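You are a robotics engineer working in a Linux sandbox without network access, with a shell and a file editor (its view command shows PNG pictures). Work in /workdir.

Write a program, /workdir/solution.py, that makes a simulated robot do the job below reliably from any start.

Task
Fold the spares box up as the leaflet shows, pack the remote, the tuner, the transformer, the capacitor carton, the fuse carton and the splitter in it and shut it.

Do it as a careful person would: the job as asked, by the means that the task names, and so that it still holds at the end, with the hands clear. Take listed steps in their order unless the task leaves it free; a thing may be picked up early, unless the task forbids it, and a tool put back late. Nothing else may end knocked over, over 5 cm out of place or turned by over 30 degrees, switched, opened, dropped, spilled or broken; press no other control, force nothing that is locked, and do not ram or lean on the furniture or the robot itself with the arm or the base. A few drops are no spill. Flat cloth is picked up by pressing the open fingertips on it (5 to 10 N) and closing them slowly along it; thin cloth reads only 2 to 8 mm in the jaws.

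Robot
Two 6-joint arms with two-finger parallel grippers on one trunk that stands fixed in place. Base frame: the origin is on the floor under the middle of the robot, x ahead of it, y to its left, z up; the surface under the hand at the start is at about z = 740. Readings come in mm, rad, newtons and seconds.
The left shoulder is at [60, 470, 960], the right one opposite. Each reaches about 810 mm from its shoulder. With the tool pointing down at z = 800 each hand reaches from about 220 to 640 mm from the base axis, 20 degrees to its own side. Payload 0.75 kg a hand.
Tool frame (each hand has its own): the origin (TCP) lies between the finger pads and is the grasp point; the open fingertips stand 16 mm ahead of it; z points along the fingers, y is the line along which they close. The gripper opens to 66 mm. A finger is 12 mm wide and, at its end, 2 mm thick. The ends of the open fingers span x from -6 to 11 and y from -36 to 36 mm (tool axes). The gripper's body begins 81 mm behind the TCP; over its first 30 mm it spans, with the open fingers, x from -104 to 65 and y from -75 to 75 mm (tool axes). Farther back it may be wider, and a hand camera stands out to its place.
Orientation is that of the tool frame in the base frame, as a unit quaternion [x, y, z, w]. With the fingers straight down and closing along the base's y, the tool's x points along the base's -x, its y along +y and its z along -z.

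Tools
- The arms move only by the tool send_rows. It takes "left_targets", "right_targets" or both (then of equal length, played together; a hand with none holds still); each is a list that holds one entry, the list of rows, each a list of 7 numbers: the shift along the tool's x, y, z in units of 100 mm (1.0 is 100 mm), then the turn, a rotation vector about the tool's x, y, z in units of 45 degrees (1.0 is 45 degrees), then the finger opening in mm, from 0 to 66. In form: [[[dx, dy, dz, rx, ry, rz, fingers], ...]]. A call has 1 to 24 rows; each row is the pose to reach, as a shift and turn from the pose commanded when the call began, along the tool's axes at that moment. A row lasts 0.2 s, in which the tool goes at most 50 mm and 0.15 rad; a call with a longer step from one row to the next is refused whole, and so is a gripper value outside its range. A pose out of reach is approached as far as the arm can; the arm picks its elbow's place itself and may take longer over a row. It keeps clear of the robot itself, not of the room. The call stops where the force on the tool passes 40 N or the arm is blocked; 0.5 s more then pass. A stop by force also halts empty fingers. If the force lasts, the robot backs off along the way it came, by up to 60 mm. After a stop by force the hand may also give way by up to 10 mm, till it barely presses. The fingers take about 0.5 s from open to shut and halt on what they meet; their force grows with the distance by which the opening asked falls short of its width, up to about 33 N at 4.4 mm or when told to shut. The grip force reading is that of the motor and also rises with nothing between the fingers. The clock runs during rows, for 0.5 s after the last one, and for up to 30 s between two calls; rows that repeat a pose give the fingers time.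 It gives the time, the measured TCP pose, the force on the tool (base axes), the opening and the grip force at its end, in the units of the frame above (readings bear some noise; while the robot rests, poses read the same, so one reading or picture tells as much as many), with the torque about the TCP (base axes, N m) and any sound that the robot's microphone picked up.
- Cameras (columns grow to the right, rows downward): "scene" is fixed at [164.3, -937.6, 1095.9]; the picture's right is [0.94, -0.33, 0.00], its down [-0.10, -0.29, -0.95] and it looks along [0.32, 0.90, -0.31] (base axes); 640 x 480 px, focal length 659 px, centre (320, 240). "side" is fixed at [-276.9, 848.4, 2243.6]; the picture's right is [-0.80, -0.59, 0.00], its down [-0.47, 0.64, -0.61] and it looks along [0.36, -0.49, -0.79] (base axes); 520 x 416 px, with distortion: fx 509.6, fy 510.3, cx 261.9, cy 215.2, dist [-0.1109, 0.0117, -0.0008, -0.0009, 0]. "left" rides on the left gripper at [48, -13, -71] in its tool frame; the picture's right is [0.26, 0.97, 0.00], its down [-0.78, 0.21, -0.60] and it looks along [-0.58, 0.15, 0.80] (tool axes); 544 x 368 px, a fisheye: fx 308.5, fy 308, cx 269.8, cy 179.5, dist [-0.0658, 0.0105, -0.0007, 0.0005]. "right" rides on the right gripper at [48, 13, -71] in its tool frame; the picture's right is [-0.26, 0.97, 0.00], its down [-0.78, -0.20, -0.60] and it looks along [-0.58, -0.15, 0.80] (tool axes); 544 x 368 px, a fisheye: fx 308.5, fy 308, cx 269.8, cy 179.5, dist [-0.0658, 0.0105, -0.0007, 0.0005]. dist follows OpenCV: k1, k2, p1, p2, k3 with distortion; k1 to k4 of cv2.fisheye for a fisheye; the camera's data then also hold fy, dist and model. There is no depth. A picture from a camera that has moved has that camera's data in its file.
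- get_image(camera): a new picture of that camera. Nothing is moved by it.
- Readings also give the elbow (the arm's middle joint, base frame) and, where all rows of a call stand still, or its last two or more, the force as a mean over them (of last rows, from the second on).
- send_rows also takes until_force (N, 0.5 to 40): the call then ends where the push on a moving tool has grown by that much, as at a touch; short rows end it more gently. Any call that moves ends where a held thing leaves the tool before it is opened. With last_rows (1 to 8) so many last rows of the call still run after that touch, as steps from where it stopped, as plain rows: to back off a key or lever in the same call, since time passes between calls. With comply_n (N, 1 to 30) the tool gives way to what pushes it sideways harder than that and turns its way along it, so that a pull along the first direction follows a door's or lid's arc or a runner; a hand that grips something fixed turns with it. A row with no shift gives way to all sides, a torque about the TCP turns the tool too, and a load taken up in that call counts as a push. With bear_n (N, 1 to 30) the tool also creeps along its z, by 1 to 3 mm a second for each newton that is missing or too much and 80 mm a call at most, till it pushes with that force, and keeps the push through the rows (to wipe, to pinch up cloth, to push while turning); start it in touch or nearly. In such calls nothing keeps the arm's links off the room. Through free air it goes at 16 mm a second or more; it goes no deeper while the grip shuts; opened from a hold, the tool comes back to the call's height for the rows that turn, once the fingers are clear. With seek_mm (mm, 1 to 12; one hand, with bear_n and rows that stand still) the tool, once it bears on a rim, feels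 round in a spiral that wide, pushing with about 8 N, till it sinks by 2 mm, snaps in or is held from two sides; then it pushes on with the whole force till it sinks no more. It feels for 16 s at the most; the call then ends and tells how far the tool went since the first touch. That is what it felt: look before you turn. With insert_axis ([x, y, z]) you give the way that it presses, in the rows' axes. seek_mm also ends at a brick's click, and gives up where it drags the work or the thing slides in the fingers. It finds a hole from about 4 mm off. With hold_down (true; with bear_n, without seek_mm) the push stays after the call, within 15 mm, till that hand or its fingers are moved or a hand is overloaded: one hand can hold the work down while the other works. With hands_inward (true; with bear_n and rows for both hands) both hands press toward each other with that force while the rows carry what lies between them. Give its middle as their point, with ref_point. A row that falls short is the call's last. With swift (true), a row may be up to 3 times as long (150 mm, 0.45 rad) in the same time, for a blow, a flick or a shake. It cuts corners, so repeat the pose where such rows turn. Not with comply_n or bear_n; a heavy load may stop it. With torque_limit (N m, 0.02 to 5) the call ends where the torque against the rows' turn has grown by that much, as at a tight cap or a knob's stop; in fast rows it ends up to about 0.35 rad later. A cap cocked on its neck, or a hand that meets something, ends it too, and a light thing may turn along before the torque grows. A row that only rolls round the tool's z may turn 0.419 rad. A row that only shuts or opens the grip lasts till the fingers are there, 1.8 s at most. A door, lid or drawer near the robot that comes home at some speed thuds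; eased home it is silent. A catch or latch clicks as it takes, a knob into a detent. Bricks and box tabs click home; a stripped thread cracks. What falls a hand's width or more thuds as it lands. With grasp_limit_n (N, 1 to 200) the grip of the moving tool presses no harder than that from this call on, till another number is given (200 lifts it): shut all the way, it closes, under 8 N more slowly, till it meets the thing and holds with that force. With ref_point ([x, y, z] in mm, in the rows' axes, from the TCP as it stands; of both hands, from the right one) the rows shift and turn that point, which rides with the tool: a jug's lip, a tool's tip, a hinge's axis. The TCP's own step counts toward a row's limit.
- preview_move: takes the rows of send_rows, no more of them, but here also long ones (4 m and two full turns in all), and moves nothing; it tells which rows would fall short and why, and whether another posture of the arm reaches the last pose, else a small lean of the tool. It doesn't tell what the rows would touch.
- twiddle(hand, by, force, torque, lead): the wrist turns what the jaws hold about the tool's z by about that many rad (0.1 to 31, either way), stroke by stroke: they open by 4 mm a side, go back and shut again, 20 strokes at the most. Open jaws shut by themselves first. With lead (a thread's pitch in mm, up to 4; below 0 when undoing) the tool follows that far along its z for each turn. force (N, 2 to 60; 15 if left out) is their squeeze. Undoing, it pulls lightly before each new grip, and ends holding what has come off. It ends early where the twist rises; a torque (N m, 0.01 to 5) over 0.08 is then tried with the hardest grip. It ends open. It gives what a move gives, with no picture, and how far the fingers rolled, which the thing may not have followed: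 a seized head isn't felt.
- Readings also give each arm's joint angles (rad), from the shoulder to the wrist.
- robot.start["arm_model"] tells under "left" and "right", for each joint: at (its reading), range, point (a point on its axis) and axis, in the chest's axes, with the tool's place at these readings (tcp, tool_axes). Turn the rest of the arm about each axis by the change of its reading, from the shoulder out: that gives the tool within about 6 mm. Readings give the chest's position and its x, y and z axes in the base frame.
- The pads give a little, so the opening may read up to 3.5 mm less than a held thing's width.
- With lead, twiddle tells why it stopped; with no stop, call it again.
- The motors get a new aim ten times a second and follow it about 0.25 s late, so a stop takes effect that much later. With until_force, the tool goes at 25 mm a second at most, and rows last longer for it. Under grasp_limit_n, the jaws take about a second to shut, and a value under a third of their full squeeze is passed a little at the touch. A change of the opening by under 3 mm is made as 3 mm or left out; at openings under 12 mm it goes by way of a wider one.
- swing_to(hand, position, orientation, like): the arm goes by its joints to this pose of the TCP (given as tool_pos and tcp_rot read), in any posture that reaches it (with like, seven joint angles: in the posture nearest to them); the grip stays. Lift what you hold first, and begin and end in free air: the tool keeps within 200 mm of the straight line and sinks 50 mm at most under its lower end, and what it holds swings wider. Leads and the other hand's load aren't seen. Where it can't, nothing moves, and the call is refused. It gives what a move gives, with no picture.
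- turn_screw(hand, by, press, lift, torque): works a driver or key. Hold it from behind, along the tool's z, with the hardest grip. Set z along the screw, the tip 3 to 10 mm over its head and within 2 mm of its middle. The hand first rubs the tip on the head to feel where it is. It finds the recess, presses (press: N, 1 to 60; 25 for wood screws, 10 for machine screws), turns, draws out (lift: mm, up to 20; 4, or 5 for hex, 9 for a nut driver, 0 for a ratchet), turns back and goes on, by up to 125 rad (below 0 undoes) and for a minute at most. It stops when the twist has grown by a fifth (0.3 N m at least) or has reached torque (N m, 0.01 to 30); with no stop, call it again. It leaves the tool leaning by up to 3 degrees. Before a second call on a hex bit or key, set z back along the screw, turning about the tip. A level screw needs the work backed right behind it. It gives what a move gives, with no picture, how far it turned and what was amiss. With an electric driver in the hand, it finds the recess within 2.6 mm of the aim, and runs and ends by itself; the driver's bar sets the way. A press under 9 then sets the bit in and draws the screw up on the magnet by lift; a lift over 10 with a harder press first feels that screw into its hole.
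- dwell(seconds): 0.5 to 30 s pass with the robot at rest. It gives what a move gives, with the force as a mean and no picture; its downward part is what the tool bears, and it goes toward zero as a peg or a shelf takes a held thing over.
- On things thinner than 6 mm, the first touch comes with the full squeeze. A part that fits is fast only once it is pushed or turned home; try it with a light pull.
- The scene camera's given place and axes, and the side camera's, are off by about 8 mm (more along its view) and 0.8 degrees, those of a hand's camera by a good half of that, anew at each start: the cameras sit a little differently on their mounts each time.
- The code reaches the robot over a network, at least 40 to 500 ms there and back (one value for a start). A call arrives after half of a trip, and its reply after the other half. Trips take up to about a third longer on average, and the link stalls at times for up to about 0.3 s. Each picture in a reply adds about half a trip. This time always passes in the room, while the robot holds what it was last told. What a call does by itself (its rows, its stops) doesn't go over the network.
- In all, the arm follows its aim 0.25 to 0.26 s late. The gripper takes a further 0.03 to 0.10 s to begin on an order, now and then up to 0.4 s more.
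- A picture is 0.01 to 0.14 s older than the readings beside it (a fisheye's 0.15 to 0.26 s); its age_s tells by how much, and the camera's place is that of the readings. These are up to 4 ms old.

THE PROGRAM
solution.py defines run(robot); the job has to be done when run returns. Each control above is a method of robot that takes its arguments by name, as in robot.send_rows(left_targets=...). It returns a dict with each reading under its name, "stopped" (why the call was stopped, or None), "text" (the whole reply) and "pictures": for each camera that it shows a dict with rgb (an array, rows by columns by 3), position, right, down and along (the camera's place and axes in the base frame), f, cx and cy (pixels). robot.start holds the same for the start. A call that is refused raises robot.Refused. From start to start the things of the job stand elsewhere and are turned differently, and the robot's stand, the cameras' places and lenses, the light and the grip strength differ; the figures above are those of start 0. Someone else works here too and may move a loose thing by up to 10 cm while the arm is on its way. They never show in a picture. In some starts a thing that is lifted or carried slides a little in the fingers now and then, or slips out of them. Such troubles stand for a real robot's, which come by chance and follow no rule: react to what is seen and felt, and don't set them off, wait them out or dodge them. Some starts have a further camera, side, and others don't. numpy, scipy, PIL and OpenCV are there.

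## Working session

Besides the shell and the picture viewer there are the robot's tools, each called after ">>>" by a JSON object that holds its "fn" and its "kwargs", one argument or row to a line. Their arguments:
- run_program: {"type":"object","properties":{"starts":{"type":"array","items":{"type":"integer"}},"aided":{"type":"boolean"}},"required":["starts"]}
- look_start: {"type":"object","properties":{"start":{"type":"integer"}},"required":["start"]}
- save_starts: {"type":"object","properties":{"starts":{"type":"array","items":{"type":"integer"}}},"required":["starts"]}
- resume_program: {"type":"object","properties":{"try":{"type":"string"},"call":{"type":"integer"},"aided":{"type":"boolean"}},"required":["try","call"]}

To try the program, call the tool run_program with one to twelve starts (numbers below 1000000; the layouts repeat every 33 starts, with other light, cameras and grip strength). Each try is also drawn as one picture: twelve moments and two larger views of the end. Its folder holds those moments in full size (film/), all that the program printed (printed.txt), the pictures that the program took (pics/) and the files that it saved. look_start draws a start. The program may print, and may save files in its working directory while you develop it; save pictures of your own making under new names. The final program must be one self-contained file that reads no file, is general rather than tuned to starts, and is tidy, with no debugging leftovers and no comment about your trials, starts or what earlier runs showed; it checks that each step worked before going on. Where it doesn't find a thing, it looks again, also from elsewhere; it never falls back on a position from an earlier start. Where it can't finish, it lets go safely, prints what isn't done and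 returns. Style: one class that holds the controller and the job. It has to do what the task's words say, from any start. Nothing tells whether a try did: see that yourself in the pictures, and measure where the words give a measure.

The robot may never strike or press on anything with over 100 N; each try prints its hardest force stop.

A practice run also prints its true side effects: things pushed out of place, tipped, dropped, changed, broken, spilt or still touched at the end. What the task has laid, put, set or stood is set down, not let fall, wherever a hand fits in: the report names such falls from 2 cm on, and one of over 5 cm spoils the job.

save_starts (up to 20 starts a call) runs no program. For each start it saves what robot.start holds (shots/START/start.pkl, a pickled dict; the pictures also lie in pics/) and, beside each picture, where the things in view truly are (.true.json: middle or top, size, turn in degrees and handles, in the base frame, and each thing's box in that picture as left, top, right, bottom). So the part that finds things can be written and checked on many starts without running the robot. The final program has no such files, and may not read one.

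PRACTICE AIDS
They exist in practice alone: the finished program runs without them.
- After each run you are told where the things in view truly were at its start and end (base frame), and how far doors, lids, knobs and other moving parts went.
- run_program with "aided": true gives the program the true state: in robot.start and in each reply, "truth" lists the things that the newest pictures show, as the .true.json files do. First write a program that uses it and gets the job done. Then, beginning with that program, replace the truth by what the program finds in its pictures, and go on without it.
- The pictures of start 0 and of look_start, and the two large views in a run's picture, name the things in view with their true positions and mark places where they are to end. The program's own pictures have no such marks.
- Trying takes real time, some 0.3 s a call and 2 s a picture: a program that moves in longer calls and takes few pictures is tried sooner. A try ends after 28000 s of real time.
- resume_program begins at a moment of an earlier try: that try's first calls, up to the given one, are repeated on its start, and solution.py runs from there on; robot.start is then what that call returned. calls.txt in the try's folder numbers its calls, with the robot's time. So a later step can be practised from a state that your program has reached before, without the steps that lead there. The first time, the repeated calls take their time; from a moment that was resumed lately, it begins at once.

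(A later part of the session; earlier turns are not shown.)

>>> {"fn": "run_program", "kwargs": {
  "starts": [93,68,69,71,79,80,82,85,86,87,88,90],
  "aided": true
}}

```text
start 93: the program ran to its end; ended at 1481 s after 799 calls; force stops 0; side effects: none; picture: runs/069_start93/film.png
truly, at the start (base frame, mm): spares box middle [378.0, -19.0, 741.0], turned 18.0 degrees; remote middle [482.0, 452.0, 749.0], turned 104.0 degrees; spares box inside top [377.0, -17.0, 743.0], turned 18.0 degrees; tuner middle [492.0, -372.0, 748.0], turned -43.0 degrees; transformer middle [513.0, 362.0, 756.0], turned -134.0 degrees; capacitor carton middle [400.0, -389.0, 755.0], turned 80.0 degrees; fuse carton middle [663.0, -108.0, 751.0], turned -157.0 degrees; splitter middle [296.0, -300.0, 750.0], turned 65.0 degrees; spares box back wall middle [341.0, 91.0, 741.0], turned to -0.0 degrees (shut 90.0, open 0.0); spares box lid middle [306.0, 196.0, 741.0], turned to 0.0 degrees (shut 90.0, open 0.0); spares box left front ear middle [282.0, -175.0, 741.0], turned to -0.0 degrees (shut 90.0, open 0.0); spares box front wall middle [415.0, -128.0, 741.0], turned to -0.0 degrees (shut 90.0, open 0.0); spares box wall top middle [423.0, -154.0, 741.0], turned to -0.0 degrees (shut 90.0, open 0.0); spares box right back ear middle [475.0, 135.0, 741.0], turned to 0.0 degrees (shut 90.0, open 0.0); spares box left side middle [245.0, -63.0, 741.0], turned to 0.0 degrees (shut 90.0, open 0.0); spares box left back ear middle [208.0, 46.0, 741.0], turned to 0.0 degrees (shut 90.0, open 0.0)
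truly, at the end (base frame, mm): spares box middle [376.0, -41.0, 741.0], turned -1.0 degrees; remote middle [377.0, 18.0, 752.0], turned 90.0 degrees; spares box inside top [376.0, -40.0, 743.0], turned -1.0 degrees; tuner middle [440.0, -41.0, 751.0], turned 2.0 degrees; transformer middle [307.0, -37.0, 759.0], turned -180.0 degrees; capacitor carton middle [368.0, -34.0, 758.0], turned -2.0 degrees; fuse carton middle [340.0, -87.0, 754.0], turned 178.0 degrees; splitter middle [409.0, -88.0, 753.0], turned -1.0 degrees; spares box wall top middle [375.0, -130.0, 790.0], turned to 80.0 degrees (shut 90.0, open 0.0); spares box front wall middle [375.0, -133.0, 766.0], turned to 89.5 degrees (shut 90.0, open 0.0); spares box inner wall middle [375.0, -126.0, 767.0], turned to 99.1 degrees (shut 90.0, open 0.0); spares box lid flap middle [375.0, -121.0, 765.0], turned to 85.7 degrees (shut 90.0, open 0.0); spares box left front ear middle [288.0, -128.0, 766.0], turned to 89.6 degrees (shut 90.0, open 0.0); spares box right front ear middle [462.0, -131.0, 766.0], turned to 89.6 degrees (shut 90.0, open 0.0); spares box back wall middle [377.0, 51.0, 766.0], turned to 87.5 degrees (shut 90.0, open 0.0); spares box lid middle [376.0, -34.0, 787.0], turned to 94.0 degrees (shut 90.0, open 0.0)
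truly, parts that move: spares box back wall turns from 90 (shut) to 0 (open) degrees: -0 at the start, -0.3 to 90.5 on the way, 87.5 at the end; spares box lid turns from 90 (shut) to 0 (open) degrees: 0 at the start, -5 to 94 on the way, 94 at the end; spares box left front ear turns from 90 (shut) to 0 (open) degrees: -0 at the start, -19.6 to 146.3 on the way, 89.6 at the end; spares box front wall turns from 90 (shut) to 0 (open) degrees: -0 at the start, -0 to 91.4 on the way, 89.5 at the end; spares box wall top turns from 90 (shut) to 0 (open) degrees: -0 at the start, -0.2 to 97.4 on the way, 80 at the end; spares box right back ear turns from 90 (shut) to 0 (open) degrees: 0 at the start, -27.9 to 154.1 on the way, 90 at the end; spares box left side turns from 90 (shut) to 0 (open) degrees: 0 at the start, 0 to 143.2 on the way, 90 at the end; spares box left back ear turns from 90 (shut) to 0 (open) degrees: 0 at the start, -19.6 to 154.1 on the way, 89.4 at the end

start 68: the program ran to its end; ended at 1344 s after 807 calls; force stops 0; side effects: none; picture: runs/069_start68/film.png
truly, at the start (base frame, mm): spares box middle [384.0, -214.0, 741.0], turned -7.0 degrees; remote middle [397.0, 233.0, 749.0], turned 87.0 degrees; spares box inside top [384.0, -212.0, 743.0], turned -7.0 degrees; tuner middle [462.0, -595.0, 748.0], turned 75.0 degrees; transformer middle [533.0, 154.0, 756.0], turned -39.0 degrees; capacitor carton middle [264.0, -506.0, 755.0], turned -8.0 degrees; fuse carton middle [351.0, -464.0, 751.0], turned -107.0 degrees; splitter middle [361.0, -548.0, 750.0], turned -133.0 degrees; spares box left back ear middle [258.0, -83.0, 741.0], turned to 0.0 degrees (shut 90.0, open 0.0); spares box left lid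 wing middle [281.0, 29.0, 741.0], turned to 0.0 degrees (shut 90.0, open 0.0); spares box back wall middle [398.0, -99.0, 741.0], turned to -0.0 degrees (shut 90.0, open 0.0); spares box lid middle [411.0, 11.0, 741.0], turned to 0.0 degrees (shut 90.0, open 0.0); spares box inner wall middle [364.0, -383.0, 741.0], turned to 0.0 degrees (shut 90.0, open 0.0); spares box wall top middle [367.0, -356.0, 741.0], turned to -0.0 degrees (shut 90.0, open 0.0); spares box left side middle [245.0, -197.0, 741.0], turned to 0.0 degrees (shut 90.0, open 0.0); spares box front wall middle [371.0, -329.0, 741.0], turned to -0.0 degrees (shut 90.0, open 0.0)
truly, at the end (base frame, mm): spares box middle [368.0, -36.0, 741.0], turned -1.0 degrees; remote middle [368.0, 21.0, 752.0], turned 88.0 degrees; spares box inside top [368.0, -34.0, 743.0], turned -1.0 degrees; tuner middle [424.0, -39.0, 751.0], turned 179.0 degrees; transformer middle [300.0, -32.0, 759.0], turned -180.0 degrees; capacitor carton middle [360.0, -33.0, 758.0], turned -3.0 degrees; fuse carton middle [331.0, -83.0, 754.0], turned 180.0 degrees; splitter middle [403.0, -83.0, 753.0], turned 179.0 degrees; spares box wall top middle [367.0, -124.0, 790.0], turned to 77.0 degrees (shut 90.0, open 0.0); spares box front wall middle [367.0, -128.0, 766.0], turned to 89.6 degrees (shut 90.0, open 0.0); spares box inner wall middle [367.0, -121.0, 768.0], turned to 102.0 degrees (shut 90.0, open 0.0); spares box lid flap middle [367.0, -117.0, 763.0], turned to 88.0 degrees (shut 90.0, open 0.0); spares box left front ear middle [279.0, -123.0, 766.0], turned to 89.6 degrees (shut 90.0, open 0.0); spares box back wall middle [369.0, 56.0, 766.0], turned to 89.9 degrees (shut 90.0, open 0.0); spares box right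 front ear middle [454.0, -126.0, 766.0], turned to 89.6 degrees (shut 90.0, open 0.0); spares box left back ear middle [280.0, 54.0, 766.0], turned to 89.6 degrees (shut 90.0, open 0.0)
truly, parts that move: spares box left back ear turns from 90 (shut) to 0 (open) degrees: 0 at the start, -25.8 to 156.5 on the way, 89.6 at the end; spares box left lid wing turns from 90 (shut) to 0 (open) degrees: 0 at the start, 0 to 155.3 on the way, 92.2 at the end; spares box back wall turns from 90 (shut) to 0 (open) degrees: -0 at the start, -0.1 to 90.5 on the way, 89.9 at the end; spares box lid turns from 90 (shut) to 0 (open) degrees: 0 at the start, -5.6 to 92.2 on the way, 92.2 at the end; spares box inner wall turns from 90 (shut) to 0 (open) degrees: 0 at the start, 0 to 111.8 on the way, 102 at the end; spares box wall top turns from 90 (shut) to 0 (open) degrees: -0 at the start, -0.1 to 86.4 on the way, 77 at the end; spares box left side turns from 90 (shut) to 0 (open) degrees: 0 at the start, 0 to 145.5 on the way, 89.7 at the end; spares box front wall turns from 90 (shut) to 0 (open) degrees: -0 at the start, -0.1 to 91.5 on the way, 89.6 at the end

start 69: the program ran to its end; ended at 1311 s after 745 calls; force stops 0; side effects: none; picture: runs/069_start69/film.png
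truly, at the start (base frame, mm): spares box middle [388.0, -42.0, 741.0], turned 36.0 degrees; remote middle [290.0, 436.0, 749.0], turned 148.0 degrees; spares box inside top [387.0, -40.0, 743.0], turned 36.0 degrees; tuner middle [494.0, -395.0, 748.0], turned -167.0 degrees; transformer middle [403.0, 400.0, 756.0], turned -56.0 degrees; capacitor carton middle [640.0, -279.0, 755.0], turned 169.0 degrees; fuse carton middle [323.0, -319.0, 751.0], turned 49.0 degrees; splitter middle [519.0, -326.0, 750.0], turned -154.0 degrees; spares box back wall middle [319.0, 52.0, 741.0], turned to -0.0 degrees (shut 90.0, open 0.0); spares box left front ear middle [344.0, -219.0, 741.0], turned to 0.0 degrees (shut 90.0, open 0.0); spares box lid middle [254.0, 141.0, 741.0], turned to -0.0 degrees (shut 90.0, open 0.0); spares box right back ear middle [433.0, 135.0, 741.0], turned to 0.0 degrees (shut 90.0, open 0.0); spares box right lid wing middle [357.0, 221.0, 741.0], turned to 0.0 degrees (shut 90.0, open 0.0); spares box inner wall middle [489.0, -178.0, 741.0], turned to -0.0 degrees (shut 90.0, open 0.0); spares box wall top middle [473.0, -157.0, 741.0], turned to -0.0 degrees (shut 90.0, open 0.0); spares box front wall middle [457.0, -135.0, 741.0], turned to -0.0 degrees (shut 90.0, open 0.0)
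truly, at the end (base frame, mm): spares box middle [367.0, -37.0, 741.0], turned -1.0 degrees; remote middle [365.0, 20.0, 752.0], turned 90.0 degrees; spares box inside top [367.0, -36.0, 743.0], turned -1.0 degrees; tuner middle [428.0, -36.0, 751.0], turned -180.0 degrees; transformer middle [294.0, -34.0, 759.0], turned -2.0 degrees; capacitor carton middle [358.0, -31.0, 758.0], turned 176.0 degrees; fuse carton middle [330.0, -83.0, 754.0], turned -1.0 degrees; splitter middle [403.0, -82.0, 753.0], turned 179.0 degrees; spares box wall top middle [366.0, -126.0, 790.0], turned to 79.1 degrees (shut 90.0, open 0.0); spares box front wall middle [366.0, -129.0, 766.0], turned to 89.5 degrees (shut 90.0, open 0.0); spares box inner wall middle [366.0, -122.0, 767.0], turned to 99.9 degrees (shut 90.0, open 0.0); spares box lid flap middle [366.0, -117.0, 765.0], turned to 85.6 degrees (shut 90.0, open 0.0); spares box left front ear middle [279.0, -125.0, 765.0], turned to 89.6 degrees (shut 90.0, open 0.0); spares box right front ear middle [454.0, -127.0, 766.0], turned to 89.6 degrees (shut 90.0, open 0.0); spares box back wall middle [368.0, 55.0, 766.0], turned to 87.5 degrees (shut 90.0, open 0.0); spares box lid middle [367.0, -30.0, 787.0], turned to 94.2 degrees (shut 90.0, open 0.0)
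truly, parts that move: spares box back wall turns from 90 (shut) to 0 (open) degrees: -0 at the start, -0.1 to 90.5 on the way, 87.5 at the end; spares box left front ear turns from 90 (shut) to 0 (open) degrees: 0 at the start, -27.9 to 150.8 on the way, 89.6 at the end; spares box lid turns from 90 (shut) to 0 (open) degrees: -0 at the start, -6.4 to 94.2 on the way, 94.2 at the end; spares box right back ear turns from 90 (shut) to 0 (open) degrees: 0 at the start, -37.5 to 155.8 on the way, 89.8 at the end; spares box right lid wing turns from 90 (shut) to 0 (open) degrees: 0 at the start, 0 to 156.5 on the way, 93.1 at the end; spares box inner wall turns from 90 (shut) to 0 (open) degrees: -0 at the start, -0 to 108.9 on the way, 99.9 at the end; spares box wall top turns from 90 (shut) to 0 (open) degrees: -0 at the start, -0.1 to 96.4 on the way, 79.1 at the end; spares box front wall turns from 90 (shut) to 0 (open) degrees: -0 at the start, -0.1 to 90.6 on the way, 89.5 at the end

start 71: the program ran to its end; ended at 1559 s after 821 calls; force stops 0; side effects: none; picture: runs/069_start71/film.png
truly, at the start (base frame, mm): spares box middle [403.0, -47.0, 741.0], turned 8.0 degrees; remote middle [493.0, 366.0, 749.0], turned -158.0 degrees; spares box inside top [403.0, -45.0, 743.0], turned 8.0 degrees; tuner middle [384.0, -293.0, 748.0], turned -155.0 degrees; transformer middle [599.0, 308.0, 756.0], turned 11.0 degrees; capacitor carton middle [394.0, -411.0, 755.0], turned 25.0 degrees; fuse carton middle [306.0, -383.0, 751.0], turned 114.0 degrees; splitter middle [474.0, -384.0, 750.0], turned -6.0 degrees; spares box inner wall middle [427.0, -215.0, 741.0], turned to -0.0 degrees (shut 90.0, open 0.0); spares box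 wall top middle [423.0, -189.0, 741.0], turned to -0.0 degrees (shut 90.0, open 0.0); spares box front wall middle [419.0, -161.0, 741.0], turned to -0.0 degrees (shut 90.0, open 0.0); spares box back wall middle [387.0, 68.0, 741.0], turned to -0.0 degrees (shut 90.0, open 0.0); spares box lid middle [372.0, 177.0, 741.0], turned to 0.0 degrees (shut 90.0, open 0.0); spares box left back ear middle [248.0, 48.0, 741.0], turned to 0.0 degrees (shut 90.0, open 0.0); spares box left front ear middle [280.0, -182.0, 741.0], turned to -0.0 degrees (shut 90.0, open 0.0); spares box right front ear middle [559.0, -144.0, 741.0], turned to -0.0 degrees (shut 90.0, open 0.0)
truly, at the end (base frame, mm): spares box middle [390.0, -49.0, 741.0], turned -2.0 degrees; remote middle [390.0, 11.0, 752.0], turned -92.0 degrees; spares box inside top [391.0, -47.0, 743.0], turned -2.0 degrees; tuner middle [456.0, -49.0, 751.0], turned -2.0 degrees; transformer middle [312.0, -43.0, 759.0], turned -3.0 degrees; capacitor carton middle [381.0, -45.0, 758.0], turned -3.0 degrees; fuse carton middle [351.0, -94.0, 754.0], turned 177.0 degrees; splitter middle [422.0, -98.0, 753.0], turned -4.0 degrees; spares box wall top middle [387.0, -137.0, 790.0], turned to 78.1 degrees (shut 90.0, open 0.0); spares box front wall middle [387.0, -140.0, 766.0], turned to 89.5 degrees (shut 90.0, open 0.0); spares box inner wall middle [387.0, -133.0, 767.0], turned to 100.9 degrees (shut 90.0, open 0.0); spares box lid flap middle [388.0, -130.0, 765.0], turned to 88.4 degrees (shut 90.0, open 0.0); spares box left front ear middle [300.0, -134.0, 766.0], turned to 89.6 degrees (shut 90.0, open 0.0); spares box right front ear middle [475.0, -140.0, 766.0], turned to 89.6 degrees (shut 90.0, open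 0.0); spares box back wall middle [394.0, 43.0, 766.0], turned to 89.7 degrees (shut 90.0, open 0.0); spares box lid middle [391.0, -44.0, 787.0], turned to 91.8 degrees (shut 90.0, open 0.0)
truly, parts that move: spares box inner wall turns from 90 (shut) to 0 (open) degrees: -0 at the start, -0 to 110.8 on the way, 100.9 at the end; spares box wall top turns from 90 (shut) to 0 (open) degrees: -0 at the start, -0.1 to 94.8 on the way, 78.1 at the end; spares box front wall turns from 90 (shut) to 0 (open) degrees: -0 at the start, -0.1 to 90.7 on the way, 89.5 at the end; spares box back wall turns from 90 (shut) to 0 (open) degrees: -0 at the start, -0.2 to 90.5 on the way, 89.7 at the end; spares box lid turns from 90 (shut) to 0 (open) degrees: 0 at the start, -4.9 to 91.8 on the way, 91.8 at the end; spares box left back ear turns from 90 (shut) to 0 (open) degrees: 0 at the start, -24.6 to 156.2 on the way, 90 at the end; spares box left front ear turns from 90 (shut) to 0 (open) degrees: -0 at the start, -24.6 to 151.2 on the way, 89.6 at the end; spares box right front ear turns from 90 (shut) to 0 (open) degrees: -0 at the start, -25.7 to 146.7 on the way, 89.6 at the end

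start 79: the program ran to its end; ended at 1353 s after 824 calls; force stops 1, the hardest at 40 N; side effects: none; picture: runs/069_start79/film.png
truly, at the start (base frame, mm): spares box middle [366.0, -91.0, 741.0], turned 24.0 degrees; remote middle [282.0, 330.0, 749.0], turned 110.0 degrees; spares box inside top [365.0, -90.0, 743.0], turned 24.0 degrees; tuner middle [246.0, -322.0, 748.0], turned -110.0 degrees; transformer middle [400.0, 303.0, 756.0], turned 53.0 degrees; capacitor carton middle [563.0, -380.0, 755.0], turned -30.0 degrees; fuse carton middle [302.0, -420.0, 751.0], turned -113.0 degrees; splitter middle [433.0, -385.0, 750.0], turned -133.0 degrees; spares box back wall middle [319.0, 15.0, 741.0], turned to -0.0 degrees (shut 90.0, open 0.0); spares box right back ear middle [448.0, 71.0, 741.0], turned to 0.0 degrees (shut 90.0, open 0.0); spares box lid middle [275.0, 116.0, 741.0], turned to 0.0 degrees (shut 90.0, open 0.0); spares box right side middle [495.0, -35.0, 741.0], turned to 0.0 degrees (shut 90.0, open 0.0); spares box left back ear middle [191.0, -42.0, 741.0], turned to 0.0 degrees (shut 90.0, open 0.0); spares box right lid wing middle [393.0, 171.0, 741.0], turned to 0.0 degrees (shut 90.0, open 0.0); spares box left side middle [237.0, -148.0, 741.0], turned to 0.0 degrees (shut 90.0, open 0.0); spares box inner wall middle [434.0, -247.0, 741.0], turned to -0.0 degrees (shut 90.0, open 0.0)
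truly, at the end (base frame, mm): spares box middle [369.0, -38.0, 741.0], turned -2.0 degrees; remote middle [372.0, 21.0, 752.0], turned 88.0 degrees; spares box inside top [369.0, -37.0, 743.0], turned -2.0 degrees; tuner middle [429.0, -38.0, 751.0], turned 177.0 degrees; transformer middle [293.0, -32.0, 759.0], turned 179.0 degrees; capacitor carton middle [362.0, -32.0, 758.0], turned -6.0 degrees; fuse carton middle [330.0, -83.0, 754.0], turned 178.0 degrees; splitter middle [404.0, -85.0, 753.0], turned 179.0 degrees; spares box wall top middle [367.0, -127.0, 790.0], turned to 79.6 degrees (shut 90.0, open 0.0); spares box front wall middle [367.0, -130.0, 766.0], turned to 89.5 degrees (shut 90.0, open 0.0); spares box inner wall middle [367.0, -123.0, 767.0], turned to 99.4 degrees (shut 90.0, open 0.0); spares box lid flap middle [367.0, -119.0, 764.0], turned to 85.3 degrees (shut 90.0, open 0.0); spares box left front ear middle [280.0, -124.0, 765.0], turned to 89.6 degrees (shut 90.0, open 0.0); spares box right front ear middle [454.0, -129.0, 766.0], turned to 89.6 degrees (shut 90.0, open 0.0); spares box back wall middle [372.0, 54.0, 766.0], turned to 87.5 degrees (shut 90.0, open 0.0); spares box lid middle [370.0, -31.0, 786.0], turned to 94.5 degrees (shut 90.0, open 0.0)
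truly, parts that move: spares box back wall turns from 90 (shut) to 0 (open) degrees: -0 at the start, -0.8 to 90.5 on the way, 87.5 at the end; spares box right back ear turns from 90 (shut) to 0 (open) degrees: 0 at the start, -27.9 to 154.4 on the way, 89.5 at the end; spares box lid turns from 90 (shut) to 0 (open) degrees: 0 at the start, -6.9 to 94.5 on the way, 94.5 at the end; spares box right side turns from 90 (shut) to 0 (open) degrees: 0 at the start, 0 to 146.9 on the way, 89.3 at the end; spares box left back ear turns from 90 (shut) to 0 (open) degrees: 0 at the start, -24.9 to 155 on the way, 89.4 at the end; spares box right lid wing turns from 90 (shut) to 0 (open) degrees: 0 at the start, 0 to 157.1 on the way, 93.3 at the end; spares box left side turns from 90 (shut) to 0 (open) degrees: 0 at the start, 0 to 145.3 on the way, 90.5 at the end; spares box inner wall turns from 90 (shut) to 0 (open) degrees: -0 at the start, -0 to 110.1 on the way, 99.4 at the end

start 80: the program ran to its end; ended at 1407 s after 766 calls; force stops 0; side effects: none; picture: runs/069_start80/film.png
truly, at the start (base frame, mm): spares box middle [352.0, -218.0, 741.0], turned 10.0 degrees; remote middle [271.0, 270.0, 749.0], turned 25.0 degrees; spares box inside top [351.0, -216.0, 743.0], turned 10.0 degrees; tuner middle [588.0, -438.0, 748.0], turned -143.0 degrees; transformer middle [395.0, 313.0, 756.0], turned -108.0 degrees; capacitor carton middle [501.0, -477.0, 755.0], turned -46.0 degrees; fuse carton middle [300.0, -526.0, 751.0], turned -144.0 degrees; splitter middle [387.0, -461.0, 750.0], turned 174.0 degrees; spares box lid middle [312.0, 5.0, 741.0], turned to 0.0 degrees (shut 90.0, open 0.0); spares box back wall middle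 [332.0, -104.0, 741.0], turned to -0.0 degrees (shut 90.0, open 0.0); spares box left lid wing middle [183.0, -14.0, 741.0], turned to 0.0 degrees (shut 90.0, open 0.0); spares box left back ear middle [193.0, -129.0, 741.0], turned to 0.0 degrees (shut 90.0, open 0.0); spares box lid flap middle [294.0, 110.0, 741.0], turned to 0.0 degrees (shut 90.0, open 0.0); spares box right lid wing middle [440.0, 31.0, 741.0], turned to 0.0 degrees (shut 90.0, open 0.0); spares box right back ear middle [470.0, -80.0, 741.0], turned to 0.0 degrees (shut 90.0, open 0.0); spares box left side middle [213.0, -242.0, 741.0], turned to 0.0 degrees (shut 90.0, open 0.0)
truly, at the end (base frame, mm): spares box middle [371.0, -45.0, 741.0], turned -1.0 degrees; remote middle [371.0, 14.0, 752.0], turned 90.0 degrees; spares box inside top [371.0, -43.0, 743.0], turned -1.0 degrees; tuner middle [429.0, -46.0, 751.0], turned 179.0 degrees; transformer middle [298.0, -43.0, 759.0], turned -1.0 degrees; capacitor carton middle [359.0, -40.0, 758.0], turned -1.0 degrees; fuse carton middle [332.0, -93.0, 754.0], turned 179.0 degrees; splitter middle [409.0, -91.0, 753.0], turned 179.0 degrees; spares box wall top middle [370.0, -133.0, 790.0], turned to 79.4 degrees (shut 90.0, open 0.0); spares box front wall middle [370.0, -137.0, 766.0], turned to 89.5 degrees (shut 90.0, open 0.0); spares box inner wall middle [370.0, -130.0, 767.0], turned to 99.6 degrees (shut 90.0, open 0.0); spares box lid flap middle [370.0, -125.0, 767.0], turned to 86.2 degrees (shut 90.0, open 0.0); spares box left front ear middle [282.0, -132.0, 766.0], turned to 89.6 degrees (shut 90.0, open 0.0); spares box back wall middle [372.0, 48.0, 766.0], turned to 87.4 degrees (shut 90.0, open 0.0); spares box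 right front ear middle [457.0, -134.0, 766.0], turned to 89.6 degrees (shut 90.0, open 0.0); spares box lid middle [371.0, -38.0, 788.0], turned to 93.5 degrees (shut 90.0, open 0.0)
truly, parts that move: spares box lid turns from 90 (shut) to 0 (open) degrees: 0 at the start, -4.9 to 93.5 on the way, 93.5 at the end; spares box back wall turns from 90 (shut) to 0 (open) degrees: -0 at the start, -0.1 to 90.5 on the way, 87.4 at the end; spares box left lid wing turns from 90 (shut) to 0 (open) degrees: 0 at the start, 0 to 153.7 on the way, 91.4 at the end; spares box left back ear turns from 90 (shut) to 0 (open) degrees: 0 at the start, -27.9 to 157 on the way, 89.4 at the end; spares box lid flap turns from 90 (shut) to 0 (open) degrees: 0 at the start, -11 to 123.3 on the way, 86.2 at the end; spares box right lid wing turns from 90 (shut) to 0 (open) degrees: 0 at the start, 0 to 155 on the way, 92.2 at the end; spares box right back ear turns from 90 (shut) to 0 (open) degrees: 0 at the start, -26 to 156.3 on the way, 89.9 at the end; spares box left side turns from 90 (shut) to 0 (open) degrees: 0 at the start, 0 to 146.8 on the way, 88.7 at the end

start 82: the program ran to its end; ended at 1280 s after 769 calls; force stops 0; side effects: none; picture: runs/069_start82/film.png
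truly, at the start (base frame, mm): spares box middle [424.0, -94.0, 741.0], turned 31.0 degrees; remote middle [645.0, 377.0, 749.0], turned 152.0 degrees; spares box inside top [424.0, -93.0, 743.0], turned 31.0 degrees; tuner middle [646.0, -313.0, 748.0], turned -30.0 degrees; transformer middle [423.0, 401.0, 756.0], turned 13.0 degrees; capacitor carton middle [544.0, -345.0, 755.0], turned -88.0 degrees; fuse carton middle [445.0, -416.0, 751.0], turned -63.0 degrees; splitter middle [311.0, -354.0, 750.0], turned -149.0 degrees; spares box lid middle [308.0, 100.0, 741.0], turned to -0.0 degrees (shut 90.0, open 0.0); spares box back wall middle [365.0, 5.0, 741.0], turned to -0.0 degrees (shut 90.0, open 0.0); spares box left front ear middle [364.0, -267.0, 741.0], turned to 0.0 degrees (shut 90.0, open 0.0); spares box right lid wing middle [419.0, 170.0, 741.0], turned to 0.0 degrees (shut 90.0, open 0.0); spares box right back ear middle [486.0, 77.0, 741.0], turned to 0.0 degrees (shut 90.0, open 0.0); spares box left side middle [304.0, -167.0, 741.0], turned to 0.0 degrees (shut 90.0, open 0.0); spares box left lid wing middle [194.0, 35.0, 741.0], turned to 0.0 degrees (shut 90.0, open 0.0); spares box lid flap middle [254.0, 191.0, 741.0], turned to 0.0 degrees (shut 90.0, open 0.0)
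truly, at the end (base frame, mm): spares box middle [393.0, -42.0, 741.0], turned -1.0 degrees; remote middle [395.0, 17.0, 752.0], turned 88.0 degrees; spares box inside top [393.0, -40.0, 743.0], turned -1.0 degrees; tuner middle [463.0, -43.0, 751.0], turned -2.0 degrees; transformer middle [316.0, -38.0, 759.0], turned -1.0 degrees; capacitor carton middle [382.0, -33.0, 758.0], turned 173.0 degrees; fuse carton middle [355.0, -89.0, 754.0], turned -1.0 degrees; splitter middle [432.0, -91.0, 753.0], turned 178.0 degrees; spares box wall top middle [391.0, -130.0, 790.0], turned to 78.4 degrees (shut 90.0, open 0.0); spares box front wall middle [391.0, -134.0, 766.0], turned to 89.5 degrees (shut 90.0, open 0.0); spares box inner wall middle [391.0, -126.0, 767.0], turned to 100.6 degrees (shut 90.0, open 0.0); spares box lid flap middle [391.0, -122.0, 764.0], turned to 85.4 degrees (shut 90.0, open 0.0); spares box left front ear middle [304.0, -128.0, 765.0], turned to 89.6 degrees (shut 90.0, open 0.0); spares box right front ear middle [479.0, -132.0, 766.0], turned to 89.6 degrees (shut 90.0, open 0.0); spares box back wall middle [395.0, 51.0, 766.0], turned to 87.5 degrees (shut 90.0, open 0.0); spares box lid middle [393.0, -35.0, 787.0], turned to 94.3 degrees (shut 90.0, open 0.0)
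truly, parts that move: spares box lid turns from 90 (shut) to 0 (open) degrees: -0 at the start, -5.3 to 94.3 on the way, 94.3 at the end; spares box back wall turns from 90 (shut) to 0 (open) degrees: -0 at the start, -0.1 to 90.5 on the way, 87.5 at the end; spares box left front ear turns from 90 (shut) to 0 (open) degrees: 0 at the start, -27.9 to 149.3 on the way, 89.6 at the end; spares box right lid wing turns from 90 (shut) to 0 (open) degrees: 0 at the start, 0 to 156.3 on the way, 92.9 at the end; spares box right back ear turns from 90 (shut) to 0 (open) degrees: 0 at the start, -41.9 to 152.2 on the way, 89.6 at the end; spares box left side turns from 90 (shut) to 0 (open) degrees: 0 at the start, 0 to 146.8 on the way, 90.6 at the end; spares box left lid wing turns from 90 (shut) to 0 (open) degrees: 0 at the start, 0 to 154.4 on the way, 91.5 at the end; spares box lid flap turns from 90 (shut) to 0 (open) degrees: 0 at the start, -15.7 to 124.4 on the way, 85.4 at the end

start 85: the program ran to its end; ended at 1452 s after 807 calls; force stops 0; side effects: none; picture: runs/069_start85/film.png
truly, at the start (base frame, mm): spares box middle [416.0, -154.0, 741.0], turned 10.0 degrees; remote middle [349.0, 280.0, 749.0], turned 96.0 degrees; spares box inside top [416.0, -153.0, 743.0], turned 10.0 degrees; tuner middle [415.0, -413.0, 748.0], turned 3.0 degrees; transformer middle [586.0, 205.0, 756.0], turned 12.0 degrees; capacitor carton middle [303.0, -404.0, 755.0], turned 79.0 degrees; fuse carton middle [624.0, -367.0, 751.0], turned -78.0 degrees; splitter middle [480.0, -572.0, 750.0], turned 38.0 degrees; spares box left back ear middle [257.0, -66.0, 741.0], turned to 0.0 degrees (shut 90.0, open 0.0); spares box left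 lid wing middle [246.0, 48.0, 741.0], turned to 0.0 degrees (shut 90.0, open 0.0); spares box back wall middle [395.0, -40.0, 741.0], turned to -0.0 degrees (shut 90.0, open 0.0); spares box lid middle [375.0, 68.0, 741.0], turned to 0.0 degrees (shut 90.0, open 0.0); spares box left side middle [278.0, -180.0, 741.0], turned to 0.0 degrees (shut 90.0, open 0.0); spares box lid flap middle [356.0, 173.0, 741.0], turned to 0.0 degrees (shut 90.0, open 0.0); spares box right back ear middle [534.0, -16.0, 741.0], turned to 0.0 degrees (shut 90.0, open 0.0); spares box right lid wing middle [503.0, 95.0, 741.0], turned to 0.0 degrees (shut 90.0, open 0.0)
truly, at the end (base frame, mm): spares box middle [395.0, -42.0, 741.0], turned -1.0 degrees; remote middle [396.0, 19.0, 752.0], turned 90.0 degrees; spares box inside top [395.0, -40.0, 743.0], turned -1.0 degrees; tuner middle [460.0, -42.0, 751.0], turned -1.0 degrees; transformer middle [320.0, -35.0, 759.0], turned 0.0 degrees; capacitor carton middle [385.0, -34.0, 758.0], turned -4.0 degrees; fuse carton middle [361.0, -86.0, 754.0], turned 0.0 degrees; splitter middle [434.0, -89.0, 753.0], turned -179.0 degrees; spares box wall top middle [394.0, -130.0, 790.0], turned to 81.1 degrees (shut 90.0, open 0.0); spares box front wall middle [394.0, -134.0, 766.0], turned to 89.5 degrees (shut 90.0, open 0.0); spares box inner wall middle [394.0, -127.0, 767.0], turned to 97.9 degrees (shut 90.0, open 0.0); spares box lid flap middle [394.0, -122.0, 766.0], turned to 86.0 degrees (shut 90.0, open 0.0); spares box left front ear middle [307.0, -129.0, 766.0], turned to 89.6 degrees (shut 90.0, open 0.0); spares box back wall middle [396.0, 51.0, 766.0], turned to 87.4 degrees (shut 90.0, open 0.0); spares box lid middle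 [395.0, -35.0, 788.0], turned to 93.7 degrees (shut 90.0, open 0.0); spares box left back ear middle [306.0, 48.0, 766.0], turned to 89.4 degrees (shut 90.0, open 0.0)
truly, parts that move: spares box left back ear turns from 90 (shut) to 0 (open) degrees: 0 at the start, -26.3 to 153.6 on the way, 89.4 at the end; spares box left lid wing turns from 90 (shut) to 0 (open) degrees: 0 at the start, -0.6 to 152.4 on the way, 90.6 at the end; spares box back wall turns from 90 (shut) to 0 (open) degrees: -0 at the start, -0.1 to 90.5 on the way, 87.4 at the end; spares box lid turns from 90 (shut) to 0 (open) degrees: 0 at the start, -6.7 to 93.7 on the way, 93.7 at the end; spares box left side turns from 90 (shut) to 0 (open) degrees: 0 at the start, 0 to 145.7 on the way, 89.9 at the end; spares box lid flap turns from 90 (shut) to 0 (open) degrees: 0 at the start, -15.6 to 126.8 on the way, 86 at the end; spares box right back ear turns from 90 (shut) to 0 (open) degrees: 0 at the start, -26.5 to 151.4 on the way, 89.4 at the end; spares box right lid wing turns from 90 (shut) to 0 (open) degrees: 0 at the start, 0 to 152.7 on the way, 90.9 at the end

start 86: the program ran to its end; ended at 1421 s after 759 calls; force stops 1, the hardest at 40 N; side effects: none; picture: runs/069_start86/film.png
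truly, at the start (base frame, mm): spares box middle [392.0, -119.0, 741.0], turned -3.0 degrees; remote middle [367.0, 411.0, 749.0], turned 22.0 degrees; spares box inside top [392.0, -117.0, 743.0], turned -3.0 degrees; tuner middle [622.0, -313.0, 748.0], turned -90.0 degrees; transformer middle [549.0, 290.0, 756.0], turned -61.0 degrees; capacitor carton middle [351.0, -387.0, 755.0], turned 174.0 degrees; fuse carton middle [427.0, -403.0, 751.0], turned 91.0 degrees; splitter middle [563.0, -420.0, 750.0], turned 2.0 degrees; spares box lid middle [403.0, 107.0, 741.0], turned to 0.0 degrees (shut 90.0, open 0.0); spares box left lid wing middle [273.0, 116.0, 741.0], turned to 0.0 degrees (shut 90.0, open 0.0); spares box back wall middle [398.0, -4.0, 741.0], turned to -0.0 degrees (shut 90.0, open 0.0); spares box left back ear middle [257.0, 3.0, 741.0], turned to 0.0 degrees (shut 90.0, open 0.0); spares box lid flap middle [408.0, 213.0, 741.0], turned to 0.0 degrees (shut 90.0, open 0.0); spares box right lid wing middle [534.0, 104.0, 741.0], turned to 0.0 degrees (shut 90.0, open 0.0); spares box left side middle [252.0, -112.0, 741.0], turned to 0.0 degrees (shut 90.0, open 0.0); spares box right back ear middle [538.0, -11.0, 741.0], turned to 0.0 degrees (shut 90.0, open 0.0)
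truly, at the end (base frame, mm): spares box middle [384.0, -47.0, 741.0], turned 0.0 degrees; remote middle [382.0, 11.0, 752.0], turned 91.0 degrees; spares box inside top [384.0, -46.0, 743.0], turned 0.0 degrees; tuner middle [439.0, -49.0, 751.0], turned -180.0 degrees; transformer middle [313.0, -44.0, 759.0], turned 0.0 degrees; capacitor carton middle [374.0, -41.0, 758.0], turned 177.0 degrees; fuse carton middle [347.0, -93.0, 754.0], turned 0.0 degrees; splitter middle [414.0, -94.0, 753.0], turned -1.0 degrees; spares box wall top middle [384.0, -136.0, 790.0], turned to 79.7 degrees (shut 90.0, open 0.0); spares box front wall middle [383.0, -139.0, 766.0], turned to 89.5 degrees (shut 90.0, open 0.0); spares box inner wall middle [384.0, -132.0, 767.0], turned to 99.3 degrees (shut 90.0, open 0.0); spares box lid flap middle [384.0, -129.0, 763.0], turned to 88.0 degrees (shut 90.0, open 0.0); spares box left front ear middle [296.0, -135.0, 766.0], turned to 89.6 degrees (shut 90.0, open 0.0); spares box back wall middle [385.0, 44.0, 766.0], turned to 89.9 degrees (shut 90.0, open 0.0); spares box right front ear middle [471.0, -136.0, 766.0], turned to 89.6 degrees (shut 90.0, open 0.0); spares box lid middle [384.0, -42.0, 786.0], turned to 92.2 degrees (shut 90.0, open 0.0)
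truly, parts that move: spares box lid turns from 90 (shut) to 0 (open) degrees: 0 at the start, -8.7 to 92.2 on the way, 92.2 at the end; spares box left lid wing turns from 90 (shut) to 0 (open) degrees: 0 at the start, 0 to 155.4 on the way, 92.4 at the end; spares box back wall turns from 90 (shut) to 0 (open) degrees: -0 at the start, -0.1 to 90.5 on the way, 89.9 at the end; spares box left back ear turns from 90 (shut) to 0 (open) degrees: 0 at the start, -38.3 to 153.3 on the way, 89.6 at the end; spares box lid flap turns from 90 (shut) to 0 (open) degrees: 0 at the start, -15.8 to 121 on the way, 88 at the end; spares box right lid wing turns from 90 (shut) to 0 (open) degrees: 0 at the start, 0 to 154.1 on the way, 91.7 at the end; spares box left side turns from 90 (shut) to 0 (open) degrees: 0 at the start, 0 to 149.2 on the way, 90.1 at the end; spares box right back ear turns from 90 (shut) to 0 (open) degrees: 0 at the start, -27.9 to 155.8 on the way, 90 at the end

start 87: the program ran to its end; ended at 1448 s after 793 calls; force stops 0; side effects: none; picture: runs/069_start87/film.png
truly, at the start (base frame, mm): spares box middle [360.0, -127.0, 741.0], turned -19.0 degrees; remote middle [257.0, 255.0, 749.0], turned -171.0 degrees; spares box inside top [361.0, -126.0, 743.0], turned -19.0 degrees; tuner middle [420.0, -396.0, 748.0], turned 142.0 degrees; transformer middle [487.0, 260.0, 756.0], turned 66.0 degrees; capacitor carton middle [524.0, -402.0, 755.0], turned -50.0 degrees; fuse carton middle [273.0, -383.0, 751.0], turned 21.0 degrees; splitter middle [447.0, -487.0, 750.0], turned 40.0 degrees; spares box left back ear middle [267.0, 28.0, 741.0], turned to 0.0 degrees (shut 90.0, open 0.0); spares box left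 side middle [228.0, -80.0, 741.0], turned to 0.0 degrees (shut 90.0, open 0.0); spares box back wall middle [399.0, -18.0, 741.0], turned to -0.0 degrees (shut 90.0, open 0.0); spares box left lid wing middle [314.0, 133.0, 741.0], turned to 0.0 degrees (shut 90.0, open 0.0); spares box left front ear middle [189.0, -191.0, 741.0], turned to -0.0 degrees (shut 90.0, open 0.0); spares box inner wall middle [304.0, -288.0, 741.0], turned to 0.0 degrees (shut 90.0, open 0.0); spares box wall top middle [313.0, -262.0, 741.0], turned to -0.0 degrees (shut 90.0, open 0.0); spares box lid middle [436.0, 86.0, 741.0], turned to 0.0 degrees (shut 90.0, open 0.0)
truly, at the end (base frame, mm): spares box middle [374.0, -37.0, 741.0], turned 0.0 degrees; remote middle [373.0, 23.0, 752.0], turned -90.0 degrees; spares box inside top [374.0, -35.0, 743.0], turned 0.0 degrees; tuner middle [430.0, -38.0, 751.0], turned -177.0 degrees; transformer middle [300.0, -33.0, 759.0], turned -179.0 degrees; capacitor carton middle [367.0, -31.0, 758.0], turned -3.0 degrees; fuse carton middle [339.0, -84.0, 754.0], turned 0.0 degrees; splitter middle [406.0, -83.0, 753.0], turned 0.0 degrees; spares box wall top middle [373.0, -126.0, 790.0], turned to 76.3 degrees (shut 90.0, open 0.0); spares box front wall middle [373.0, -129.0, 766.0], turned to 89.6 degrees (shut 90.0, open 0.0); spares box inner wall middle [373.0, -122.0, 768.0], turned to 102.6 degrees (shut 90.0, open 0.0); spares box lid flap middle [373.0, -117.0, 763.0], turned to 85.2 degrees (shut 90.0, open 0.0); spares box left front ear middle [286.0, -125.0, 766.0], turned to 89.6 degrees (shut 90.0, open 0.0); spares box right front ear middle [461.0, -126.0, 766.0], turned to 89.6 degrees (shut 90.0, open 0.0); spares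 box back wall middle [374.0, 56.0, 766.0], turned to 87.6 degrees (shut 90.0, open 0.0); spares box lid middle [374.0, -30.0, 786.0], turned to 94.6 degrees (shut 90.0, open 0.0)
truly, parts that move: spares box left back ear turns from 90 (shut) to 0 (open) degrees: 0 at the start, -24.1 to 156.6 on the way, 89.4 at the end; spares box left side turns from 90 (shut) to 0 (open) degrees: 0 at the start, 0 to 145 on the way, 88.9 at the end; spares box back wall turns from 90 (shut) to 0 (open) degrees: -0 at the start, -0.4 to 90.5 on the way, 87.6 at the end; spares box left lid wing turns from 90 (shut) to 0 (open) degrees: 0 at the start, 0 to 155.8 on the way, 92.6 at the end; spares box left front ear turns from 90 (shut) to 0 (open) degrees: -0 at the start, -24.2 to 151.2 on the way, 89.6 at the end; spares box inner wall turns from 90 (shut) to 0 (open) degrees: 0 at the start, 0 to 110.4 on the way, 102.6 at the end; spares box wall top turns from 90 (shut) to 0 (open) degrees: -0 at the start, -0.1 to 83 on the way, 76.3 at the end; spares box lid turns from 90 (shut) to 0 (open) degrees: 0 at the start, -7.7 to 94.6 on the way, 94.6 at the end

start 88: the program ran to its end; ended at 1467 s after 808 calls; force stops 0; side effects: none; picture: runs/069_start88/film.png
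truly, at the start (base frame, mm): spares box middle [393.0, -31.0, 741.0], turned -2.0 degrees; remote middle [370.0, 486.0, 749.0], turned 36.0 degrees; spares box inside top [393.0, -29.0, 743.0], turned -2.0 degrees; tuner middle [603.0, -339.0, 748.0], turned -13.0 degrees; transformer middle [504.0, 444.0, 756.0], turned 146.0 degrees; capacitor carton middle [257.0, -326.0, 755.0], turned 163.0 degrees; fuse carton middle [481.0, -293.0, 751.0], turned -35.0 degrees; splitter middle [575.0, -247.0, 750.0], turned 20.0 degrees; spares box back wall middle [398.0, 85.0, 741.0], turned to -0.0 degrees (shut 90.0, open 0.0); spares box left back ear middle [258.0, 91.0, 741.0], turned to 0.0 degrees (shut 90.0, open 0.0); spares box lid middle [403.0, 195.0, 741.0], turned to 0.0 degrees (shut 90.0, open 0.0); spares box left lid wing middle [273.0, 204.0, 741.0], turned to 0.0 degrees (shut 90.0, open 0.0); spares box left side middle [253.0, -24.0, 741.0], turned to 0.0 degrees (shut 90.0, open 0.0); spares box lid flap middle [408.0, 301.0, 741.0], turned to 0.0 degrees (shut 90.0, open 0.0); spares box right back ear middle [539.0, 78.0, 741.0], turned to 0.0 degrees (shut 90.0, open 0.0); spares box right lid wing middle [534.0, 193.0, 741.0], turned to 0.0 degrees (shut 90.0, open 0.0)
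truly, at the end (base frame, mm): spares box middle [368.0, -46.0, 741.0], turned -2.0 degrees; remote middle [365.0, 13.0, 752.0], turned 88.0 degrees; spares box inside top [368.0, -44.0, 743.0], turned -2.0 degrees; tuner middle [436.0, -46.0, 751.0], turned -1.0 degrees; capacitor carton middle [358.0, -40.0, 758.0], turned 174.0 degrees; fuse carton middle [328.0, -90.0, 754.0], turned 0.0 degrees; splitter middle [398.0, -92.0, 753.0], turned -2.0 degrees; spares box wall top middle [364.0, -134.0, 790.0], turned to 78.4 degrees (shut 90.0, open 0.0); spares box front wall middle [364.0, -137.0, 766.0], turned to 89.5 degrees (shut 90.0, open 0.0); spares box inner wall middle [365.0, -130.0, 767.0], turned to 100.6 degrees (shut 90.0, open 0.0); spares box lid flap middle [365.0, -127.0, 764.0], turned to 87.9 degrees (shut 90.0, open 0.0); spares box left front ear middle [277.0, -131.0, 766.0], turned to 89.6 degrees (shut 90.0, open 0.0); spares box back wall middle [371.0, 46.0, 766.0], turned to 89.7 degrees (shut 90.0, open 0.0); spares box right front ear middle [452.0, -137.0, 766.0], turned to 89.6 degrees (shut 90.0, open 0.0); spares box left back ear middle [281.0, 46.0, 765.0], turned to 90.0 degrees (shut 90.0, open 0.0); spares box lid middle [368.0, -40.0, 786.0], turned to 92.3 degrees (shut 90.0, open 0.0)
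truly, parts that move: spares box back wall turns from 90 (shut) to 0 (open) degrees: -0 at the start, -0.2 to 90.5 on the way, 89.7 at the end; spares box left back ear turns from 90 (shut) to 0 (open) degrees: 0 at the start, -27.9 to 157.1 on the way, 90 at the end; spares box lid turns from 90 (shut) to 0 (open) degrees: 0 at the start, -5.5 to 92.3 on the way, 92.3 at the end; spares box left lid wing turns from 90 (shut) to 0 (open) degrees: 0 at the start, 0 to 155.6 on the way, 92.5 at the end; spares box left side turns from 90 (shut) to 0 (open) degrees: 0 at the start, 0 to 146.7 on the way, 90.1 at the end; spares box lid flap turns from 90 (shut) to 0 (open) degrees: 0 at the start, -17.2 to 121 on the way, 87.9 at the end; spares box right back ear turns from 90 (shut) to 0 (open) degrees: 0 at the start, -29.3 to 154.6 on the way, 90 at the end; spares box right lid wing turns from 90 (shut) to 0 (open) degrees: 0 at the start, 0 to 157.1 on the way, 93.5 at the end

start 90: the program ran to its end; ended at 1268 s after 751 calls; force stops 0; side effects: none; picture: runs/069_start90/film.png
truly, at the start (base frame, mm): spares box middle [386.0, -174.0, 741.0], turned 18.0 degrees; remote middle [407.0, 258.0, 749.0], turned 34.0 degrees; spares box inside top [386.0, -172.0, 743.0], turned 18.0 degrees; tuner middle [313.0, -513.0, 748.0], turned 93.0 degrees; transformer middle [555.0, 337.0, 756.0], turned 85.0 degrees; capacitor carton middle [523.0, -450.0, 755.0], turned 36.0 degrees; fuse carton middle [393.0, -426.0, 751.0], turned -91.0 degrees; splitter middle [429.0, -505.0, 750.0], turned -23.0 degrees; spares box lid middle [315.0, 41.0, 741.0], turned to 0.0 degrees (shut 90.0, open 0.0); spares box back wall middle [350.0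, -64.0, 741.0], turned to -0.0 degrees (shut 90.0, open 0.0); spares box left lid wing middle [190.0, 3.0, 741.0], turned to 0.0 degrees (shut 90.0, open 0.0); spares box left back ear middle [217.0, -108.0, 741.0], turned to 0.0 degrees (shut 90.0, open 0.0); spares box lid flap middle [282.0, 142.0, 741.0], turned to 0.0 degrees (shut 90.0, open 0.0); spares box left front ear middle [289.0, -329.0, 741.0], turned to -0.0 degrees (shut 90.0, open 0.0); spares box right lid wing middle [439.0, 85.0, 741.0], turned to 0.0 degrees (shut 90.0, open 0.0); spares box right back ear middle [484.0, -20.0, 741.0], turned to 0.0 degrees (shut 90.0, open 0.0)
truly, at the end (base frame, mm): spares box middle [368.0, -43.0, 741.0], turned -2.0 degrees; remote middle [367.0, 18.0, 752.0], turned 90.0 degrees; tuner middle [425.0, -43.0, 751.0], turned -179.0 degrees; transformer middle [294.0, -37.0, 759.0], turned 178.0 degrees; capacitor carton middle [357.0, -36.0, 758.0], turned -3.0 degrees; fuse carton middle [330.0, -88.0, 754.0], turned 178.0 degrees; splitter middle [401.0, -90.0, 753.0], turned -4.0 degrees; spares box wall top middle [365.0, -131.0, 790.0], turned to 79.3 degrees (shut 90.0, open 0.0); spares box front wall middle [365.0, -135.0, 766.0], turned to 89.5 degrees (shut 90.0, open 0.0); spares box inner wall middle [365.0, -127.0, 767.0], turned to 99.7 degrees (shut 90.0, open 0.0); spares box lid flap middle [365.0, -123.0, 765.0], turned to 85.5 degrees (shut 90.0, open 0.0); spares box left front ear middle [278.0, -129.0, 766.0], turned to 89.6 degrees (shut 90.0, open 0.0); spares box right front ear middle [453.0, -133.0, 766.0], turned to 89.6 degrees (shut 90.0, open 0.0); spares box back wall middle [370.0, 50.0, 766.0], turned to 87.5 degrees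 (shut 90.0, open 0.0); spares box lid middle [368.0, -36.0, 787.0], turned to 94.2 degrees (shut 90.0, open 0.0); spares box left back ear middle [280.0, 48.0, 765.0], turned to 89.4 degrees (shut 90.0, open 0.0)
truly, parts that move: spares box lid turns from 90 (shut) to 0 (open) degrees: 0 at the start, -7.4 to 94.2 on the way, 94.2 at the end; spares box back wall turns from 90 (shut) to 0 (open) degrees: -0 at the start, -0.2 to 90.5 on the way, 87.5 at the end; spares box left lid wing turns from 90 (shut) to 0 (open) degrees: 0 at the start, -0.9 to 155.6 on the way, 92.4 at the end; spares box left back ear turns from 90 (shut) to 0 (open) degrees: 0 at the start, -26.3 to 156.3 on the way, 89.4 at the end; spares box lid flap turns from 90 (shut) to 0 (open) degrees: 0 at the start, -17.1 to 123.8 on the way, 85.5 at the end; spares box left front ear turns from 90 (shut) to 0 (open) degrees: -0 at the start, -26.3 to 146.8 on the way, 89.6 at the end; spares box right lid wing turns from 90 (shut) to 0 (open) degrees: 0 at the start, 0 to 155 on the way, 92.1 at the end; spares box right back ear turns from 90 (shut) to 0 (open) degrees: 0 at the start, -28.2 to 156.9 on the way, 89.9 at the end
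```

```bash
cd /workdir; ./sm 069 | cut -c1-420; sed -n '/def roll_front/,$p' src/f_tray.py
```

```text
== 069_start68 807 FINISHED;
== 069_start69 745 FINISHED;
== 069_start71 705 TROUBLE the fuse carton is not in the fingers;821 FINISHED;
== 069_start79 209 !! stopped in row 4 (right hand): the force on the tool passed its limit at 40 N (the readings are from af;707 TROUBLE the fuse carton is not in the fingers;824 FINISHED;
== 069_start80 766 FINISHED;
== 069_start82 557 TROUBLE stopped in row 1 (right hand): the held thing left the tool; the commanded pose is now the measure;769 FINISHED;
== 069_start85 807 FINISHED;
== 069_start86 397 !! stopped in row 4 (right hand): the force on the tool passed its limit at 40 N (the readings are from af;759 FINISHED;
== 069_start87 104 TROUBLE the transformer is not in the fingers;793 FINISHED;
== 069_start88 602 TROUBLE the transformer is not in the fingers;630 TROUBLE stopped in row 3 (left hand): the held thing left the tool; the commanded pose is now the measured;808 FINISHED;
== 069_start90 751 FINISHED;
== 069_start93 553 !! stopped in row 8 (left hand): the held thing left the tool; the commanded pose is now the measured one ;553 TROUBLE stopped in row 8 (left hand): the held thing left the tool; the commanded pose is now the measured;799 FINISHED;
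    def roll_front(self):
        """Raises the front wall, rolls its inner wall over the ears and locks that."""
        def arc(wall, roll, grip, lean, radius, force, gap=0):
            top, along, outward = (rot(X, -angle) @ -Y
                                   for angle in (wall + min(0.8 * roll, 90), wall + roll, wall + roll - 90))
            p = [0, -91.6, CARD / 2] + rot(X, -wall) @ Y * -48.1 + 6.6 * top + radius * along
            return way(p + (CARD / 2 + gap) * outward, down('right', 0, lean), grip, -force * outward,
                       (4.4, grip / 2 + 2.1 * (wall + roll < 180), 16))

        def over(roll, force):
            grip, lean = np.interp(roll, [90, 120, 135, 150], [54, 46, 38, 29]), np.interp(roll, [90, 150], [25, 2])
            return arc(90, roll, grip, lean, np.interp(roll, [40, 150], [35, 30]), force)

        def finger(y, z, lean, grip):
            return way((0, y, z), down('right', 0, lean), grip, at=(4.4, -grip / 2, 16))

        holder, rolled = pin('left', 0, 50, 22, 35), self.angle('wall top') + self.angle('inner wall')
        if rolled < 40:
            start, rise = finger(-208, 8, 35, 0), [
                finger(-181, 6, 35, 0), *(arc(wall, 5, 0, 35, 33, 1, 4) for wall in (25, 40, 55, 70)),
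                *(arc(70 + 4 * i, 5 + i, 11 * i, 35 - 2 * i, 34, 1 + 0.6 * i, 2) for i in range(1, 6))]
        else:
            start, rise = finger(-140, 28, 45, 66), [finger(-97, 33, 40, 66)]
        self.land({'left': holder, 'right': start})
        self.work({'right': rise}, 12)
        self.bend('right', holder, over, after(min(rolled, 130), (15, 30), (45, 60), (75, 90), (105, 120), (135, 150)),
                  5, 14)
        self.work({'left': holder, 'right': [finger(-96, 20, 0, 22), finger(-98, 8, 0, 24)]}, 4, hold=2)
        self.lock_front()
        self.lift(*SIDE)

    def lock_front(self):
        """Pinches the rolled front wall and rocks it, which lifts the tabs over the base and drops them into their
        slots. If they have not both clicked then, it presses on the wall's top."""
        def pinch(lean, grip=0):
            return way((0, -88.3, 11), down('right', 0, lean), grip, -3 * Z)

        self.clicks = 0
        self.work({'right': pinch(0)}, hold=3)
        for lean in (8, 11, 14, 17, 20):
            self.work({'right': pinch(lean if self.opening('right') > 11 else 5)}, turn=2.3, hold=3)
            self.work({'right': pinch(-8)}, turn=2.3, hold=3)
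            if self.clicks >= 2:
                break
        closed = self.opening('right') <= 11
        self.work({'right': pinch(0, 40)}, hold=3)
        for force in (12, 20):
            if closed and self.clicks < 2:
                self.lift('right')
                self.land({'right': way((0, -87, 50), down('right', 90), 50, -force * Z)})
                self.wait(1)
```

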